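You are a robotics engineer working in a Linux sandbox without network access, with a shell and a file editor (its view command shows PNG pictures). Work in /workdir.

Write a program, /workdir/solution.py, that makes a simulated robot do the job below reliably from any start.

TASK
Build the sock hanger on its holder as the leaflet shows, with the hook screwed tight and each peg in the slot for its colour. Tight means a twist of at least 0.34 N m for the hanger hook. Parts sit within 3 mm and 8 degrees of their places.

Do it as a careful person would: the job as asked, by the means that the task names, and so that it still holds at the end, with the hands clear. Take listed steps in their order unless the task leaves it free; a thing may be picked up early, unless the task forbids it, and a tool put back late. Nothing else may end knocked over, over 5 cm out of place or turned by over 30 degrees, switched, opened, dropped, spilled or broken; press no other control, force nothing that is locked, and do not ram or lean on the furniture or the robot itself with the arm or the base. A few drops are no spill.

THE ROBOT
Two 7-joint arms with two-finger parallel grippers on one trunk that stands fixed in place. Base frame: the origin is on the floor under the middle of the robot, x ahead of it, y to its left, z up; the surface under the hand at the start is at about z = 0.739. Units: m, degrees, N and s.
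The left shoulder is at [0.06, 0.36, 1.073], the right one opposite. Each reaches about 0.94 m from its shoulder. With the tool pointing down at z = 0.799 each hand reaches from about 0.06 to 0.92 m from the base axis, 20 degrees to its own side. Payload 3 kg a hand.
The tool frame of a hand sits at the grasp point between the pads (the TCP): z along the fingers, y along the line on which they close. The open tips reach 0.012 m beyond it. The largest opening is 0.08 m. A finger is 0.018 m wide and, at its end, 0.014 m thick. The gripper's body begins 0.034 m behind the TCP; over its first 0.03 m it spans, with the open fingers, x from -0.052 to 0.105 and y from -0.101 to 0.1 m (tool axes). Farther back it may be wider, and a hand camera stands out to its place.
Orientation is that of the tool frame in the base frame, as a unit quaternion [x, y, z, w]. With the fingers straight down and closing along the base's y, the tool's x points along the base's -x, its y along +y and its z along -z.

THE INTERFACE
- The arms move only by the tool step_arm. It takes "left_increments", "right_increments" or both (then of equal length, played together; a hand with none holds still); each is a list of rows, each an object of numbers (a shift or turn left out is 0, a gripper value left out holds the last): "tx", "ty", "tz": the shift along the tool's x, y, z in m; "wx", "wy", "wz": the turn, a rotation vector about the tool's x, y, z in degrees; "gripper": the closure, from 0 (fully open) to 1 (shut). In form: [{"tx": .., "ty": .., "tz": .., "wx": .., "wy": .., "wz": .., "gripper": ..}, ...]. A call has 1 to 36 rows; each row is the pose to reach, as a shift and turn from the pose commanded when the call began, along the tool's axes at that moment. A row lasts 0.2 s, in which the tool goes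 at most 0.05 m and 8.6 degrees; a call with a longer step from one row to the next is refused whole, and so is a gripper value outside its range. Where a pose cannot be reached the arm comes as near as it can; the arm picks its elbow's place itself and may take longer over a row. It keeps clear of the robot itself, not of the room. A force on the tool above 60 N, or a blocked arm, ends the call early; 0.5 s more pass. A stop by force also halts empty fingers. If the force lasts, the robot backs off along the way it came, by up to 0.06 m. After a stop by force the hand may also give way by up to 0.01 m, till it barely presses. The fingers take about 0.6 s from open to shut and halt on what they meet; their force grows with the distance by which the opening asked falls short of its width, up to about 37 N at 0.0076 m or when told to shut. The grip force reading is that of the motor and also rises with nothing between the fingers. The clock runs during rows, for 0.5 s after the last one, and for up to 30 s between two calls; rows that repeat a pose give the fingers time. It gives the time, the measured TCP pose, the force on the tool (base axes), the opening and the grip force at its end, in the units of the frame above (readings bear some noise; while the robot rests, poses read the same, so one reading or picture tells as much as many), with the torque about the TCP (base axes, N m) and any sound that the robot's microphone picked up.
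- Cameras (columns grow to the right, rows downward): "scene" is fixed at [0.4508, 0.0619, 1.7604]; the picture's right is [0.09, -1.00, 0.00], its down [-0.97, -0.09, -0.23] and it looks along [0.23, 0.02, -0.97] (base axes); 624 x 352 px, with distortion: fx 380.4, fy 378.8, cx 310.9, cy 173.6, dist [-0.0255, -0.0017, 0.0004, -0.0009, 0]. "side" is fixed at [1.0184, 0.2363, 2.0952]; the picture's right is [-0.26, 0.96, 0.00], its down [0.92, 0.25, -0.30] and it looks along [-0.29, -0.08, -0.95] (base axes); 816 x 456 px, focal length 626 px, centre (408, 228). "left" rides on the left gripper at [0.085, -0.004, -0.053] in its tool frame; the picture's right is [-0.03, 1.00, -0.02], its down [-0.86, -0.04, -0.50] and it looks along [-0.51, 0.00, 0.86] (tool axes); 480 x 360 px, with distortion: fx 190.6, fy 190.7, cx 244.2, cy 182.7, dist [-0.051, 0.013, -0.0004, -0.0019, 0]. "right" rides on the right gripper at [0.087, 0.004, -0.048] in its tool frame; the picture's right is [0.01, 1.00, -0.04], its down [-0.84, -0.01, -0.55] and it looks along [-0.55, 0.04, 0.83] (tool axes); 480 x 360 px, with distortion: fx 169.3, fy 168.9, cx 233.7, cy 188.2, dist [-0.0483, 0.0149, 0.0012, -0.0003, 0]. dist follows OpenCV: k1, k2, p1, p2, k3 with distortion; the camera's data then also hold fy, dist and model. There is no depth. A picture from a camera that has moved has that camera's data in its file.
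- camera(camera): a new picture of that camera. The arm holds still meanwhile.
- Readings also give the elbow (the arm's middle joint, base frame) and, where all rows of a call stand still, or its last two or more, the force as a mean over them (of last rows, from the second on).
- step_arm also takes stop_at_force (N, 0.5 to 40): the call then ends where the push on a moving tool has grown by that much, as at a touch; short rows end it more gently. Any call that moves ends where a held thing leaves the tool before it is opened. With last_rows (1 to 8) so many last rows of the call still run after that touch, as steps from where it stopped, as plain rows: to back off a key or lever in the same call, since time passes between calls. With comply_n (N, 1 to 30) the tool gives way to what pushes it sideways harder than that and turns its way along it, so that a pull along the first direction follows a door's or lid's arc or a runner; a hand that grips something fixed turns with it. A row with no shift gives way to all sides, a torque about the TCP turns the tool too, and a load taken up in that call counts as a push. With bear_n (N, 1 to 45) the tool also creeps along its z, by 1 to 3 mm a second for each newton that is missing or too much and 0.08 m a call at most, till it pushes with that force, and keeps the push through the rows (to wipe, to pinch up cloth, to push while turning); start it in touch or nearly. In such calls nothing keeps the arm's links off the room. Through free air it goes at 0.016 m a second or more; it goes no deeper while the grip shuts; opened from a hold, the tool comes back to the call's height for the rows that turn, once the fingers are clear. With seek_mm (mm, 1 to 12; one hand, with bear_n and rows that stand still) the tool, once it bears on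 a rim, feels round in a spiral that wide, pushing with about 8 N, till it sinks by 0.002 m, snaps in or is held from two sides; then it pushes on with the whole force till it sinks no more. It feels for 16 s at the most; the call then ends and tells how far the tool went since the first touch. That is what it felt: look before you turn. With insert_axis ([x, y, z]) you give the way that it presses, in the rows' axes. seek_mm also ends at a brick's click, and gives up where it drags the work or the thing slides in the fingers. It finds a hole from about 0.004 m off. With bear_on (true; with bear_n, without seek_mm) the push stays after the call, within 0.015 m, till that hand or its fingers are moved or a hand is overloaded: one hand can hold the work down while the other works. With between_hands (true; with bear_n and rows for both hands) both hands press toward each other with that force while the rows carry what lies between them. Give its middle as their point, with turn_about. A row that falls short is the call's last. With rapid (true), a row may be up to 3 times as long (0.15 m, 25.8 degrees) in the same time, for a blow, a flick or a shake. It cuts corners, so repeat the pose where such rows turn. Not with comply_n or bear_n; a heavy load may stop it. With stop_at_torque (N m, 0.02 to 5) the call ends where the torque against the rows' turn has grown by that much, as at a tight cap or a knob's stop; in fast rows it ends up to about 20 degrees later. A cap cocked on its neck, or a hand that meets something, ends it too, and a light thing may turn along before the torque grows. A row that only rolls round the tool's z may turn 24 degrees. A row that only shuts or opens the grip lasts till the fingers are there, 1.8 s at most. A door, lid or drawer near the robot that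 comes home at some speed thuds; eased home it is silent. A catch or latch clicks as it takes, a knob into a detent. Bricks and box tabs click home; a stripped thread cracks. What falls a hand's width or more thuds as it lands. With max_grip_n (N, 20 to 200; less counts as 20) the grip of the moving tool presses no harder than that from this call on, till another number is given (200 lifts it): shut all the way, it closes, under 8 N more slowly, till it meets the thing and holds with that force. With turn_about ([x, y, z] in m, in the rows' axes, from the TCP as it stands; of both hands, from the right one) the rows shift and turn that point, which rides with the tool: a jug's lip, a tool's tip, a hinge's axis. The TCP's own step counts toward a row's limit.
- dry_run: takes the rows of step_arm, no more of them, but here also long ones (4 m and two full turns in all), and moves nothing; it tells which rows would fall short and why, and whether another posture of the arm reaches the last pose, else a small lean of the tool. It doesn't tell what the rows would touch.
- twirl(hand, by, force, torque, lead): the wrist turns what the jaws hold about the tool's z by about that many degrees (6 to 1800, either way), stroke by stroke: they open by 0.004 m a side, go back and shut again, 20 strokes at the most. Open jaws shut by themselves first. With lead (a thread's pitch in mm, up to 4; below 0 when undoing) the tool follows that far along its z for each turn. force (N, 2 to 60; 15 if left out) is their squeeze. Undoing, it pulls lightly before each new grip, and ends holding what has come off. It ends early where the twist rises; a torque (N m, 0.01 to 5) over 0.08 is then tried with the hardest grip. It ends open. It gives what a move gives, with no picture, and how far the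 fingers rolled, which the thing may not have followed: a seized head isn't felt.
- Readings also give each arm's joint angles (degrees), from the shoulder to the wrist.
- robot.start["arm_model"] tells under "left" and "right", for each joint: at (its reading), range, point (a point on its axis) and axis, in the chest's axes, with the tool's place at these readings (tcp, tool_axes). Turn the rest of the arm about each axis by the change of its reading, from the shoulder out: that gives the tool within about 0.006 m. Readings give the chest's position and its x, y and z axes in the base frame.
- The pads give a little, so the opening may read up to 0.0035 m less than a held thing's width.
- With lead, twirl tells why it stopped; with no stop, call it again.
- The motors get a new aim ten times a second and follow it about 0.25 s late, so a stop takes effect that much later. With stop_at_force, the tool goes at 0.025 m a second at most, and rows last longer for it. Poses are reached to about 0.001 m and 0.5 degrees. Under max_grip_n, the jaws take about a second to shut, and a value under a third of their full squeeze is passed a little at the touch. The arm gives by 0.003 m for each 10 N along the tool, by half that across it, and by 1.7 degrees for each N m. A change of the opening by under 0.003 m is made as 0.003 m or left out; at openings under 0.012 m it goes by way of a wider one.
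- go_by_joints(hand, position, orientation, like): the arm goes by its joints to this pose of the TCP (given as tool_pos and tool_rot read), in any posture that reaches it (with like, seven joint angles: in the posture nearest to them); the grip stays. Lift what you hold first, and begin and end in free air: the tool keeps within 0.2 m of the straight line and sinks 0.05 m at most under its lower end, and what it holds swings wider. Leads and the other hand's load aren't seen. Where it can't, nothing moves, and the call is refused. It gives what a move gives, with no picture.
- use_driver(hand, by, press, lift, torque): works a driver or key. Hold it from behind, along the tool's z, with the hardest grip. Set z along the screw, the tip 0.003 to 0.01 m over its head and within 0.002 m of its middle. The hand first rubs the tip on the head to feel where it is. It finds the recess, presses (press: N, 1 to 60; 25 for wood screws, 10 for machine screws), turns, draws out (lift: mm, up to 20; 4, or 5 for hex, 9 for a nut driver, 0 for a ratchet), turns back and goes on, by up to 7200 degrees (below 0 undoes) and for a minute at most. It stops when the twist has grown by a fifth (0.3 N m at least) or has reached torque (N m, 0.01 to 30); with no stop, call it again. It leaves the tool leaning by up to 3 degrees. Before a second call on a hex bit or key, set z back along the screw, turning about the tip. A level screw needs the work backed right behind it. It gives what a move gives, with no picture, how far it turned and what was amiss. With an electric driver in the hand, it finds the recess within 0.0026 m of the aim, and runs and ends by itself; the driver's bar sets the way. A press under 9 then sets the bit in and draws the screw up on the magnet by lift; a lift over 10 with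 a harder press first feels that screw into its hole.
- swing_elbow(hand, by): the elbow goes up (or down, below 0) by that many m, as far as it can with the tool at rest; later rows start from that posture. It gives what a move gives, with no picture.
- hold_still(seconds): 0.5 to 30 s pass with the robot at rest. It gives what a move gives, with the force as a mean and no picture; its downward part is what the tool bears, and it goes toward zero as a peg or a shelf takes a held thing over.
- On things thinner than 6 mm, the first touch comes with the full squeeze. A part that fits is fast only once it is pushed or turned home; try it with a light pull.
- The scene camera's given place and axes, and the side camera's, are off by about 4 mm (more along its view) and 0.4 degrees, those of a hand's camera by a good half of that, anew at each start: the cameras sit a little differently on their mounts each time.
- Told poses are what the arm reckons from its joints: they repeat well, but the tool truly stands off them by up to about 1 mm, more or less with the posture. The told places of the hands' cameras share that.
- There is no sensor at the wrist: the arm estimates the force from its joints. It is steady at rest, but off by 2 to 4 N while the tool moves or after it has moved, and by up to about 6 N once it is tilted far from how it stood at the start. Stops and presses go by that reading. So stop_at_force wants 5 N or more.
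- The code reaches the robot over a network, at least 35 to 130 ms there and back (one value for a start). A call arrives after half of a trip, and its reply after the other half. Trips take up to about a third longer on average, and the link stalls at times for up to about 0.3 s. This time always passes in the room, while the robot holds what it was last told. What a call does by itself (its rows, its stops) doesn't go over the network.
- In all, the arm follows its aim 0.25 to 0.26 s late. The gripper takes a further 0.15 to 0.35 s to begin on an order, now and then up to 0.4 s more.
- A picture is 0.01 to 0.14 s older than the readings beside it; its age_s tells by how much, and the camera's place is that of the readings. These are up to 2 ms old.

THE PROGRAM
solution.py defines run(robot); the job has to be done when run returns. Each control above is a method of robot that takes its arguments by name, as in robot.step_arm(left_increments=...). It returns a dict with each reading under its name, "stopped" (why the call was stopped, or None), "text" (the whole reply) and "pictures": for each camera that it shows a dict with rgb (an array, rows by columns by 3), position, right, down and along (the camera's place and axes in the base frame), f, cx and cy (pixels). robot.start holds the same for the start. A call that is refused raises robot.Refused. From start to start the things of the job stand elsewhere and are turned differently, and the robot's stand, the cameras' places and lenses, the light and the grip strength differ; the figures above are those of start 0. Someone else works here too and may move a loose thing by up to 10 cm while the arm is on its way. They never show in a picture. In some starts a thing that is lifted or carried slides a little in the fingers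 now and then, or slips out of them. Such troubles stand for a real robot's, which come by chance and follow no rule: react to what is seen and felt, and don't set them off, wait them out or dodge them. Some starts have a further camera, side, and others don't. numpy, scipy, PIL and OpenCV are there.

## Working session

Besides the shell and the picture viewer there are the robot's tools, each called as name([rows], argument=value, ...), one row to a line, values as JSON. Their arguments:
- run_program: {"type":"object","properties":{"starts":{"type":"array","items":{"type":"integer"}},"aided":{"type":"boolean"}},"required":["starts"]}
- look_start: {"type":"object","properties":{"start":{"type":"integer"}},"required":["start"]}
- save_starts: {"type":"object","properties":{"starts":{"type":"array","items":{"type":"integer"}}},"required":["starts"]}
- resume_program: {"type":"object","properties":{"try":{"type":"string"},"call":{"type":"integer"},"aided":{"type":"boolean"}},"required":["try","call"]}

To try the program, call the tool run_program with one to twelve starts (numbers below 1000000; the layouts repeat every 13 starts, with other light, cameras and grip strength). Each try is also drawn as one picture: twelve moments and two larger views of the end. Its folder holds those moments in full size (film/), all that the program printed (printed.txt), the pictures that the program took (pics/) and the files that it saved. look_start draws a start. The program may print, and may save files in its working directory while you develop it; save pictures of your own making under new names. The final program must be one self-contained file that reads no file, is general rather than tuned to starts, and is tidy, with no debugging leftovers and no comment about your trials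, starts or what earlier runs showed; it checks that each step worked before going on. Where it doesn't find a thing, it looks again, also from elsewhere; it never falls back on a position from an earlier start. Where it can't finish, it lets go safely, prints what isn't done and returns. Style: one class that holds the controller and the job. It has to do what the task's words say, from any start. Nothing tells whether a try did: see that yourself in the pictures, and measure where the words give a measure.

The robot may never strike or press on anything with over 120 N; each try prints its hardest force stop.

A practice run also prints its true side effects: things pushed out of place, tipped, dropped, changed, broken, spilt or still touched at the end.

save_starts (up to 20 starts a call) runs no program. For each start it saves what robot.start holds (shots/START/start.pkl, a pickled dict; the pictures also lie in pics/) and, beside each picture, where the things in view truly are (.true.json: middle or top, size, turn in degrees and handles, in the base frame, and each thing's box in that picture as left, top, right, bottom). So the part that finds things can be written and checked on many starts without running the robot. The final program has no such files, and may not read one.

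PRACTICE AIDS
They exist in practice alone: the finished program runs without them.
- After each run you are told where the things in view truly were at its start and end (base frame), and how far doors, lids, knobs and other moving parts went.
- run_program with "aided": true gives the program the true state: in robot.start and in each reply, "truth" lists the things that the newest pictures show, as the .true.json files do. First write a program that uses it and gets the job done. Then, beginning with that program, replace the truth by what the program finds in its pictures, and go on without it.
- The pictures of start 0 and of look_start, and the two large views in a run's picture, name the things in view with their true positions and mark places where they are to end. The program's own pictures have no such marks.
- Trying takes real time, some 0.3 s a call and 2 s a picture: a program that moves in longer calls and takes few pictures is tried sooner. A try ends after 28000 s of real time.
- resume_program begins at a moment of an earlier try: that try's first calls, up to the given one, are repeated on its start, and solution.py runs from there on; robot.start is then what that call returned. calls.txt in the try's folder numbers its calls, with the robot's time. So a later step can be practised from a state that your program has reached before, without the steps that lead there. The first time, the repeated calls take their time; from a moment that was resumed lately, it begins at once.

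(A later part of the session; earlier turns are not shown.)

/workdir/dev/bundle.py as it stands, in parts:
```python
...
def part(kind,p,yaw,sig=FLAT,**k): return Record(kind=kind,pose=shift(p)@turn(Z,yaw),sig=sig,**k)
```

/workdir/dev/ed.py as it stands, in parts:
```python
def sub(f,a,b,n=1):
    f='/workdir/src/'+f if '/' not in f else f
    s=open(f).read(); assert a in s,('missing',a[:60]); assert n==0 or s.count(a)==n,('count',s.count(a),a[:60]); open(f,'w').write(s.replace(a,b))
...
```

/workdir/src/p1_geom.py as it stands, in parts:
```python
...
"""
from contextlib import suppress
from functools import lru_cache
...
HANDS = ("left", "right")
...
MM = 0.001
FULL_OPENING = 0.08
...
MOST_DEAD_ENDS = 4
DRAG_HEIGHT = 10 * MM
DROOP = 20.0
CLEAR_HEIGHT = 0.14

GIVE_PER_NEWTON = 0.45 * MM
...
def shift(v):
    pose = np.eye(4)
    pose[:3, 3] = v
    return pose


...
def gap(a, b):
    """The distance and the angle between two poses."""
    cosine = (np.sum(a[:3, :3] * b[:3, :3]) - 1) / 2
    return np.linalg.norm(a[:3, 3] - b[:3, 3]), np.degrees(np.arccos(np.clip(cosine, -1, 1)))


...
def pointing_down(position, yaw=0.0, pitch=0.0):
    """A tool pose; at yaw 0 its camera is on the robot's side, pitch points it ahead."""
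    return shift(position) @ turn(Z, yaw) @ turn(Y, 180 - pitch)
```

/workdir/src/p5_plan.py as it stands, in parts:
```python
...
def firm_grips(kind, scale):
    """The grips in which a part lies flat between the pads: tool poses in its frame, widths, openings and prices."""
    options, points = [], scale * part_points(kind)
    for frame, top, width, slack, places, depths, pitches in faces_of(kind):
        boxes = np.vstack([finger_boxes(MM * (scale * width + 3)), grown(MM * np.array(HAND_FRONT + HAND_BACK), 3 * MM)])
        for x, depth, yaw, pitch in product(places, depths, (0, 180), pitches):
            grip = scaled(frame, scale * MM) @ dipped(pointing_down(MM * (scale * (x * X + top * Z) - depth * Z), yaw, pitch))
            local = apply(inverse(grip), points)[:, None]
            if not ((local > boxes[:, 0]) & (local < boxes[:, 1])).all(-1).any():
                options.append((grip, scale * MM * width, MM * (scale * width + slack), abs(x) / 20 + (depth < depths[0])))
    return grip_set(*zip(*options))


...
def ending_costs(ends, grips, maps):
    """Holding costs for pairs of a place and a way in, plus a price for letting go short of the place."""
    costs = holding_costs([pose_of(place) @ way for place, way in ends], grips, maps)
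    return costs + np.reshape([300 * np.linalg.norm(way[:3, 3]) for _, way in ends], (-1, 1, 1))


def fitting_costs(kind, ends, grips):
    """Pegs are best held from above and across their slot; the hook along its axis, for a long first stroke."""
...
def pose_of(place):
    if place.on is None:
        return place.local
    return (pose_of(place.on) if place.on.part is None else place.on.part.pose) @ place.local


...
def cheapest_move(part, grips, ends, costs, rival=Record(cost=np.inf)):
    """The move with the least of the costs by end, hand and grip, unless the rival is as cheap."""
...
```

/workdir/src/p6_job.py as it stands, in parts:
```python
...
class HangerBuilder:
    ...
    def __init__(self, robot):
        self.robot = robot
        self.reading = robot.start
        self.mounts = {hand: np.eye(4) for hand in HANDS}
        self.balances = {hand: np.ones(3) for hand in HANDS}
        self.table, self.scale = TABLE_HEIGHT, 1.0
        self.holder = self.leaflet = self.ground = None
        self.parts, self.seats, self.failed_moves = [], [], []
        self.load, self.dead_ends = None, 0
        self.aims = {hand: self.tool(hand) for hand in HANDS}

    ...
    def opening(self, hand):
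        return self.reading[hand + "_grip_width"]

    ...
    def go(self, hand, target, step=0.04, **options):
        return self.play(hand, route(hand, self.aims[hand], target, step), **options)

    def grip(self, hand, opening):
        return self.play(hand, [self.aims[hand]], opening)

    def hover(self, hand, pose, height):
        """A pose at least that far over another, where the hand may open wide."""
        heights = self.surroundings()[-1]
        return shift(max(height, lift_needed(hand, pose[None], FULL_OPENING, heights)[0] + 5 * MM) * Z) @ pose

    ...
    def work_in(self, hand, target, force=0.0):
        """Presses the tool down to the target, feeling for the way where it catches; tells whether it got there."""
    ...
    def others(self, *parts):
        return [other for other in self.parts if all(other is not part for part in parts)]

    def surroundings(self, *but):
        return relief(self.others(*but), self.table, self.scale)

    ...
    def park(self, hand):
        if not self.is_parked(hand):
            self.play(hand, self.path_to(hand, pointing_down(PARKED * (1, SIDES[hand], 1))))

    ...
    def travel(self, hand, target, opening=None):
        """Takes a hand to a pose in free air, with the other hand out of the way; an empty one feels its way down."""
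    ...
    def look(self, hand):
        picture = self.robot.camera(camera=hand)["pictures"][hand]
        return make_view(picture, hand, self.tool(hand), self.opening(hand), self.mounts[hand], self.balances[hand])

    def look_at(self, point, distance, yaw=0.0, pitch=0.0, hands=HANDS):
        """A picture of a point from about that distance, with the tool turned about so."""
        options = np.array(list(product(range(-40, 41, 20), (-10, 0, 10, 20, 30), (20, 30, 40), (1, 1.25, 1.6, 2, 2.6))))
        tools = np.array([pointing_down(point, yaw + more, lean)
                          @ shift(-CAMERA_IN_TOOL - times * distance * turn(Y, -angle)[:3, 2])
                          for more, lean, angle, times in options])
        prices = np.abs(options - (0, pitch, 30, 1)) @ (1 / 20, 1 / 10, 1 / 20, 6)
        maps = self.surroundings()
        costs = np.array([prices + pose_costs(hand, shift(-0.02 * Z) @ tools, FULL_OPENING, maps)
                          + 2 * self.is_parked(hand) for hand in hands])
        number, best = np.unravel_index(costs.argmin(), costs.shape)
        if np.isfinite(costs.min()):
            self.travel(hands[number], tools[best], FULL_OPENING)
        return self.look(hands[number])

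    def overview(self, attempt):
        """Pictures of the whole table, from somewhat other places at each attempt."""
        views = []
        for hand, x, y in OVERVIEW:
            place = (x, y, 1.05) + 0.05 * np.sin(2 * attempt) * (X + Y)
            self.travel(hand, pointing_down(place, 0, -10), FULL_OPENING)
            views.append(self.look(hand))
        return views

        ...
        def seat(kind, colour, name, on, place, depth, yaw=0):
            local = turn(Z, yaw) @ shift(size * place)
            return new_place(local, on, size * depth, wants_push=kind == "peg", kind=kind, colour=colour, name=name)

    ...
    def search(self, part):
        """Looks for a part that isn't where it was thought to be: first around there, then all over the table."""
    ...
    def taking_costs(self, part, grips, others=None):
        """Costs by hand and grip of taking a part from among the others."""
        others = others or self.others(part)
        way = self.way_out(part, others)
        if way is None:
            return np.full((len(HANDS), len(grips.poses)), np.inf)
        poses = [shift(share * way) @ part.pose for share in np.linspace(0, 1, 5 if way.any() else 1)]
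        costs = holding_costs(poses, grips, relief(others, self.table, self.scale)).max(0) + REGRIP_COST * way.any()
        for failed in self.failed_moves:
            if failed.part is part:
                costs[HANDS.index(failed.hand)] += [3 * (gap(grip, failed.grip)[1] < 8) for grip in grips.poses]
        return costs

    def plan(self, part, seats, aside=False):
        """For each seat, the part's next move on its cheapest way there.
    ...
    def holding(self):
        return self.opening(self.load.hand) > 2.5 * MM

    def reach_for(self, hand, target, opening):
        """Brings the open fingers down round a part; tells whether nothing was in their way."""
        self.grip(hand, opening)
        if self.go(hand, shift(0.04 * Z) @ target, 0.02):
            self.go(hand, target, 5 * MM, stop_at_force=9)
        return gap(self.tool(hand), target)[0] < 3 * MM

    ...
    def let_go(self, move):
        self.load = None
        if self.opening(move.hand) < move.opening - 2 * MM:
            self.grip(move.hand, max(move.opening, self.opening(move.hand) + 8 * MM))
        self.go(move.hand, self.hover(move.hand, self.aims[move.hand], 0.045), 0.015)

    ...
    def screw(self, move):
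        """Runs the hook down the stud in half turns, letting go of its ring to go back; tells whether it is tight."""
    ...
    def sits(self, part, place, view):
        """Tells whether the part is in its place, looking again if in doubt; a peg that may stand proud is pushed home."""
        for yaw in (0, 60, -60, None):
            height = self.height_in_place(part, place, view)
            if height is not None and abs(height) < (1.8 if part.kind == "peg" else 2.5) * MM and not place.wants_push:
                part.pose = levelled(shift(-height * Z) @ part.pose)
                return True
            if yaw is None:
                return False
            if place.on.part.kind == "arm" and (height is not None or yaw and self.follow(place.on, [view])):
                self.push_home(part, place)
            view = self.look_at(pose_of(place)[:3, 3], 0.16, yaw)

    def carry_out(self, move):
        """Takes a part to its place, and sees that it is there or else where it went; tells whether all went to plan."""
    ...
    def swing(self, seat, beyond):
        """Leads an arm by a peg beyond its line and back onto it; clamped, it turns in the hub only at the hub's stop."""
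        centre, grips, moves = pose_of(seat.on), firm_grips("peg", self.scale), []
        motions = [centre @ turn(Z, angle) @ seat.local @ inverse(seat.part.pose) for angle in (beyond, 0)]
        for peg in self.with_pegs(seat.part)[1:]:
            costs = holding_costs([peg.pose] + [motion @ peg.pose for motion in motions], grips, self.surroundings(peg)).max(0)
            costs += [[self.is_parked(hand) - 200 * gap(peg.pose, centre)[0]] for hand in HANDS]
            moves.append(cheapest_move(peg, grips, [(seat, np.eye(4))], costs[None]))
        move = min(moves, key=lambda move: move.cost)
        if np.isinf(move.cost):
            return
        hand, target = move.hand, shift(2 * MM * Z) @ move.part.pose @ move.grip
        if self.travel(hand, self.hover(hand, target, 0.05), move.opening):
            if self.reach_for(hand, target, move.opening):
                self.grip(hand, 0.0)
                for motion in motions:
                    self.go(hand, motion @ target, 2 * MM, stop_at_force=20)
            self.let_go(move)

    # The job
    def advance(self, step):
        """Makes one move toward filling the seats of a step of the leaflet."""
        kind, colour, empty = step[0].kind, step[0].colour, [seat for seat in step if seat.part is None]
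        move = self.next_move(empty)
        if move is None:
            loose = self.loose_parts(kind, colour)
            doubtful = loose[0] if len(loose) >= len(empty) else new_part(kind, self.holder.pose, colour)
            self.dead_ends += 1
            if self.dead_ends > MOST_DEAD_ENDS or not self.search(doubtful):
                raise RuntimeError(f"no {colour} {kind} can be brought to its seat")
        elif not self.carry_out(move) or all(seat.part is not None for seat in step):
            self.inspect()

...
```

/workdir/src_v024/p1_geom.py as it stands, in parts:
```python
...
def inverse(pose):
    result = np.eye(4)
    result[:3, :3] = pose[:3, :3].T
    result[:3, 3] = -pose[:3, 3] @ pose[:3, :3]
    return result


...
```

View /workdir/tmp/a.png

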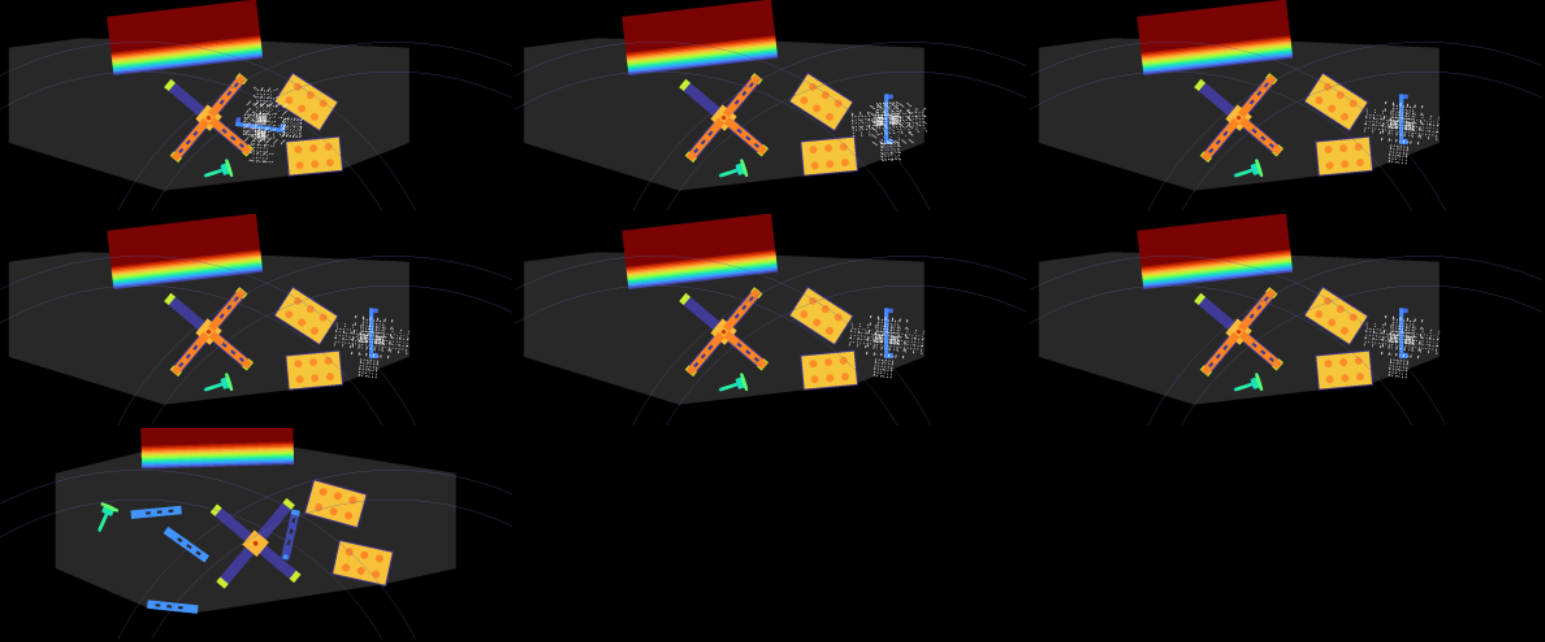

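```bash
cd /workdir && cp -r src src_v038 && cat > tmp/e.py <<'EOF'
exec(open('/workdir/dev/ed.py').read())
sub(P,'''                options.append((grip, scale * MM * width, MM * (scale * width + slack), abs(x) / 20 + (depth < depths[0])))
''','''                price = abs(x) / 20 + (depth < depths[0]) + 4 * (kind == "arm" and x < 0)
                options.append((grip, scale * MM * width, MM * (scale * width + slack), price))
''')
sub(J,'''            if height is not None and abs(height) < (1.8 if part.kind == "peg" else 2.5) * MM and not place.wants_push:
''','''            allowed = 2.5 * MM if part.kind != "peg" else 1.3 * MM if yaw == 0 else 2 * MM
            if height is not None and abs(height) < allowed and not place.wants_push:
''')
sub(J,"        self.load, self.dead_ends = None, 0\n","        self.load, self.free_hands, self.dead_ends = None, HANDS, 0\n")
sub(J,"def look_at(self, point, distance, yaw=0.0, pitch=0.0, hands=HANDS):","def look_at(self, point, distance, yaw=0.0, pitch=0.0, hands=None):")
sub(J,'''        maps = self.surroundings()
        costs = np.array([prices''','''        maps, hands = self.surroundings(), hands or self.free_hands
        costs = np.array([prices''')
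sub(J,'''            place = (x, y, 1.05) + 0.05 * np.sin(2 * attempt) * (X + Y)
            self.travel(hand, pointing_down(place, 0, -10), FULL_OPENING)
            views.append(self.look(hand))
''','''            if hand in self.free_hands:
                place = (x, y, 1.05) + 0.05 * np.sin(2 * attempt) * (X + Y)
                self.travel(hand, pointing_down(place, 0, -10), FULL_OPENING)
                views.append(self.look(hand))
''')
sub(J,'''        for failed in self.failed_moves:
            if failed.part is part:
''','''        costs[[hand not in self.free_hands for hand in HANDS]] = np.inf
        for failed in self.failed_moves:
            if failed.part is part:
''')
sub(J,'''        hand, target = move.hand, shift(2 * MM * Z) @ move.part.pose @ move.grip
        if self.travel(hand, self.hover(hand, target, 0.05), move.opening):
            if self.reach_for(hand, target, move.opening):
                self.grip(hand, 0.0)
                for motion in motions:
                    self.go(hand, motion @ target, 2 * MM, stop_at_force=20)
            self.let_go(move)
''','''        target = shift(2 * MM * Z) @ move.part.pose @ move.grip
        for motion in motions if self.seize(move, target) else ():
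            self.go(move.hand, motion @ target, 2 * MM, stop_at_force=20)
        self.let_go(move)

    def seize(self, move, target):
        """Shuts the fingers on a part of the hanger; tells whether they hold it."""
        hand = move.hand
        if self.travel(hand, self.hover(hand, target, 0.05), move.opening) and self.reach_for(hand, target, move.opening):
            self.grip(hand, 0.0)
        return abs(self.opening(hand) - move.width) < 4 * MM

    @contextmanager
    def held_aside(self, hanger, lift):
        """Takes the seized hanger off its holder for a while, then seats it again and makes sure that the hook is tight."""
        hand, seated = lift.hand, self.aims[lift.hand]
        above = shift(HANGER_LIFT * Z) @ seated
        self.go(hand, above, 0.012)
        self.parts, self.free_hands = self.others(*hanger), [other for other in HANDS if other != hand]
        self.park(hand)
        try:
            yield
        finally:
            self.travel(hand, above)
            self.parts, self.free_hands = self.parts + hanger, HANDS
            self.load = Record(move=lift, part=lift.part, hand=hand, in_tool=inverse(lift.grip))
            self.work_in(hand, seated)
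            tight = self.holding() and self.screw(lift)
            self.let_go(lift)
        if not (tight and self.sits(lift.part, lift.place, self.look(hand))):
            raise RuntimeError("the hanger isn't back on its holder")

    def fetch(self, peg, seats):
        """Brings out a peg that the hanger hems in while the other hand holds the hanger; tells whether that was tried."""
        def way_aside():
            everything, self.parts = self.parts, self.others(*hanger)
            moves, self.parts = self.plan(peg, seats, aside=True), everything
            return min(moves, key=lambda move: move.cost)

        hanger, place = [seat.part for seat in self.seats if seat.part is not None], self.seats[5]
        move, hook, where = way_aside(), place.part, peg.pose
        if np.isinf(move.cost):
            return False
        grips, ends = firm_grips("hook", self.scale), [(place, inverse(pose_of(place)) @ hook.pose)]
        costs = ending_costs(ends, grips, self.surroundings(hook)) + fitting_costs("hook", ends, grips)
        costs[:, HANDS.index(move.hand)] = np.inf
        lift = cheapest_move(hook, grips, ends, costs)
        if np.isinf(lift.cost):
            return False
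        if not self.seize(lift, hook.pose @ lift.grip):
            self.let_go(lift)
            return False
        with self.held_aside(hanger, lift):
            for _ in range(4):
                self.carry_out(move)
                if gap(peg.pose, where)[0] > 0.08 or np.isinf((move := way_aside()).cost):
                    break
        return True
''')
sub(J,'''            if self.dead_ends > MOST_DEAD_ENDS or not self.search(doubtful):
''','''            hemmed_in = kind == "peg" and len(loose) >= len(empty)
            if self.dead_ends > MOST_DEAD_ENDS or not (hemmed_in and self.fetch(doubtful, empty) or self.search(doubtful)):
''')
sub(G,"from contextlib import suppress","from contextlib import contextmanager, suppress")
sub(G,"DROOP = 20.0\n","DROOP = 20.0\nHANGER_LIFT = 0.09\n")
EOF
python tmp/e.py; cat dev/drop.py dev/early.py; grep -n "part.pose = find_tumbled" -B3 -A8 src/p6_job.py; tail -3 runs/038_start90/calls.txt; grep -n "^advance\|take_note\|#[0-9]* " runs/038_start90/log.txt | grep -B2 -A3 take_note | sed -n 7,16p | cut -c1-140
```

```text
# forced drops
_play = HangerBuilder.play; _pick = HangerBuilder.lift_out
_D = Record(rng=None, left=None, done=set())
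def lift_out(self, move):
    if _D.rng is None: _D.rng = np.random.default_rng(int(1e6 * self.table) + SEED)
    _D.left = None
    if id(move.part) not in _D.done and _D.rng.random() < DROP.get(move.part.kind, 0):
        _D.left = int(_D.rng.integers(2, 16))
    _D.done.add(id(move.part))
    _pick(self, move)
def play(self, hand, poses, opening=None, **options):
    if self.load and _D.left is not None and not options:
        if len(poses) < _D.left:
            _D.left = max(1, _D.left - len(poses) - 2)
        else:
            k = _D.left; _D.left = None; some = poses[:k + 3]; rows = rows_for(self.aims[hand], some)
            g = float(np.clip(1 - (self.opening(hand) + 0.014) / 0.08, 0, 1))
            for r in rows[max(k - 2, 0):]: r["gripper"] = g
            self.reading = self.robot.step_arm(**{hand + "_increments": rows}); self.aims[hand] = some[-1]
            L("DROP", self.load.part.kind, self.load.part.colour)
            _play(self, hand, [self.aims[hand]], 0.0)
            return False
    return _play(self, hand, poses, opening, **options)
HangerBuilder.play = play; HangerBuilder.lift_out = lift_out

_adv = HangerBuilder.advance
def advance(self, step):
    if step[0].kind == STOP_AT: raise RuntimeError("early")
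    _adv(self, step)
HangerBuilder.advance = advance
_print = print
def print(*a, **k):
    _print(*([x[:70] for x in a] if not k else a), **k)
326-            places += colour_spots(part.colour, views, near, ground, self.scale, self.parts)
327-            for place in [place for place in places if all(np.linalg.norm(place - other) > 0.04 for other in tried)][:3]:
328-                close = [self.look_at(place, 0.16, yaw) for yaw in (-110, 0, 110)]
329:                part.pose = find_tumbled(part, close, place, self.table, self.scale, self.parts)
330-                if part.pose is not None:
331-                    self.take_note(part, close[-1])
332-                    return True
333-                views += close
334-                tried += [place] if attempt else []
335-        return False
336-
337-    def take_note(self, part, view):
728 1250.5 s step_arm
729 1250.5 s camera
730 1262.3 s step_arm
--
1487:          #666  r 16r g80  [ 806.4 -150.7  875.4] F [2.1, 1.3, -0.7] Tz -0.07 w80.0/0 q [ 10  56   8  61  -7  63 -91] t1100  
1488:          #667  r 2r  {'stop_at_force': 12} [ 806.2 -151.1  867.4] F [2.5, 1.1, 0.0] Tz -0.17 w80.0/0 q [ 10  56   8  61  -7  62 -91] t
1492:      take_note peg/blue(817.8 -128.6 745.8|y-62.9 t86.0) view78
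1498:        #669  r 16r g80  [705.9  -9.3 934.2] F [2.0, 0.6, -2.4] Tz -0.21 w80.0/0 q [35 41 -9 77  6 61 25] t1108  
1509:advance [4]
1516:        #671  r 8r g80  [761.8 -96.  946.1] F [-1.6, 2.5, -1.7] Tz -0.15 w80.0/0 q [ 30  45 -14  70  11  65  45] t1117  
--
1543:        #682  r 14r g80  [ 805.9 -151.8  875.5] F [-0.3, -0.2, -0.3] Tz -0.19 w80.0/0 q [ 10  55   8  61  -8  63 -91] t1139  
1544:        #683  r 2r  {'stop_at_force': 12} [ 804.9 -150.7  869. ] F [1.0, 0.6, 1.5] Tz -0.02 w80.0/0 q [ 10  56   8  62  -8  62 -90] t11
```

```bash
cd /workdir && ls && wc -l src/*.py && diff -r src_v038 src
```

```text
dev
final_031.py
log.txt
pics
runs
shots
solution.py
src
src_v015
src_v020
src_v023
src_v024
src_v025
src_v028
src_v030
src_v036
src_v038
start0
tmp
   151 src/p1_geom.py
   244 src/p2_shapes.py
   190 src/p3_vision.py
   454 src/p4_find.py
   330 src/p5_plan.py
   868 src/p6_job.py
  2237 total
diff -r src_v038/p1_geom.py src/p1_geom.py
7c7
< from contextlib import suppress
---
> from contextlib import contextmanager, suppress
44a45
> HANGER_LIFT = 0.09
diff -r src_v038/p5_plan.py src/p5_plan.py
191c191,192
<                 options.append((grip, scale * MM * width, MM * (scale * width + slack), abs(x) / 20 + (depth < depths[0])))
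---
>                 price = abs(x) / 20 + (depth < depths[0]) + 4 * (kind == "arm" and x < 0)
>                 options.append((grip, scale * MM * width, MM * (scale * width + slack), price))
diff -r src_v038/p6_job.py src/p6_job.py
14c14
<         self.load, self.dead_ends = None, 0
---
>         self.load, self.free_hands, self.dead_ends = None, HANDS, 0
171c171
<     def look_at(self, point, distance, yaw=0.0, pitch=0.0, hands=HANDS):
---
>     def look_at(self, point, distance, yaw=0.0, pitch=0.0, hands=None):
178c178
<         maps = self.surroundings()
---
>         maps, hands = self.surroundings(), hands or self.free_hands
190,192c190,193
<             place = (x, y, 1.05) + 0.05 * np.sin(2 * attempt) * (X + Y)
<             self.travel(hand, pointing_down(place, 0, -10), FULL_OPENING)
<             views.append(self.look(hand))
---
>             if hand in self.free_hands:
>                 place = (x, y, 1.05) + 0.05 * np.sin(2 * attempt) * (X + Y)
>                 self.travel(hand, pointing_down(place, 0, -10), FULL_OPENING)
>                 views.append(self.look(hand))
389a391
>         costs[[hand not in self.free_hands for hand in HANDS]] = np.inf
677c679,680
<             if height is not None and abs(height) < (1.8 if part.kind == "peg" else 2.5) * MM and not place.wants_push:
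---
>             allowed = 2.5 * MM if part.kind != "peg" else 1.3 * MM if yaw == 0 else 2 * MM
>             if height is not None and abs(height) < allowed and not place.wants_push:
759,765c762,819
<         hand, target = move.hand, shift(2 * MM * Z) @ move.part.pose @ move.grip
<         if self.travel(hand, self.hover(hand, target, 0.05), move.opening):
<             if self.reach_for(hand, target, move.opening):
<                 self.grip(hand, 0.0)
<                 for motion in motions:
<                     self.go(hand, motion @ target, 2 * MM, stop_at_force=20)
<             self.let_go(move)
---
>         target = shift(2 * MM * Z) @ move.part.pose @ move.grip
>         for motion in motions if self.seize(move, target) else ():
>             self.go(move.hand, motion @ target, 2 * MM, stop_at_force=20)
>         self.let_go(move)
> 
>     def seize(self, move, target):
>         """Shuts the fingers on a part of the hanger; tells whether they hold it."""
>         hand = move.hand
>         if self.travel(hand, self.hover(hand, target, 0.05), move.opening) and self.reach_for(hand, target, move.opening):
>             self.grip(hand, 0.0)
>         return abs(self.opening(hand) - move.width) < 4 * MM
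> 
>     @contextmanager
>     def held_aside(self, hanger, lift):
>         """Takes the seized hanger off its holder for a while, then seats it again and makes sure that the hook is tight."""
>         hand, seated = lift.hand, self.aims[lift.hand]
>         above = shift(HANGER_LIFT * Z) @ seated
>         self.go(hand, above, 0.012)
>         self.parts, self.free_hands = self.others(*hanger), [other for other in HANDS if other != hand]
>         self.park(hand)
>         try:
>             yield
>         finally:
>             self.travel(hand, above)
>             self.parts, self.free_hands = self.parts + hanger, HANDS
>             self.load = Record(move=lift, part=lift.part, hand=hand, in_tool=inverse(lift.grip))
>             self.work_in(hand, seated)
>             tight = self.holding() and self.screw(lift)
>             self.let_go(lift)
>         if not (tight and self.sits(lift.part, lift.place, self.look(hand))):
>             raise RuntimeError("the hanger isn't back on its holder")
> 
>     def fetch(self, peg, seats):
>         """Brings out a peg that the hanger hems in while the other hand holds the hanger; tells whether that was tried."""
>         def way_aside():
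>             everything, self.parts = self.parts, self.others(*hanger)
>             moves, self.parts = self.plan(peg, seats, aside=True), everything
>             return min(moves, key=lambda move: move.cost)
> 
>         hanger, place = [seat.part for seat in self.seats if seat.part is not None], self.seats[5]
>         move, hook, where = way_aside(), place.part, peg.pose
>         if np.isinf(move.cost):
>             return False
>         grips, ends = firm_grips("hook", self.scale), [(place, inverse(pose_of(place)) @ hook.pose)]
>         costs = ending_costs(ends, grips, self.surroundings(hook)) + fitting_costs("hook", ends, grips)
>         costs[:, HANDS.index(move.hand)] = np.inf
>         lift = cheapest_move(hook, grips, ends, costs)
>         if np.isinf(lift.cost):
>             return False
>         if not self.seize(lift, hook.pose @ lift.grip):
>             self.let_go(lift)
>             return False
>         with self.held_aside(hanger, lift):
>             for _ in range(4):
>                 self.carry_out(move)
>                 if gap(peg.pose, where)[0] > 0.08 or np.isinf((move := way_aside()).cost):
>                     break
>         return True
777c831,832
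<             if self.dead_ends > MOST_DEAD_ENDS or not self.search(doubtful):
---
>             hemmed_in = kind == "peg" and len(loose) >= len(empty)
>             if self.dead_ends > MOST_DEAD_ENDS or not (hemmed_in and self.fetch(doubtful, empty) or self.search(doubtful)):
```

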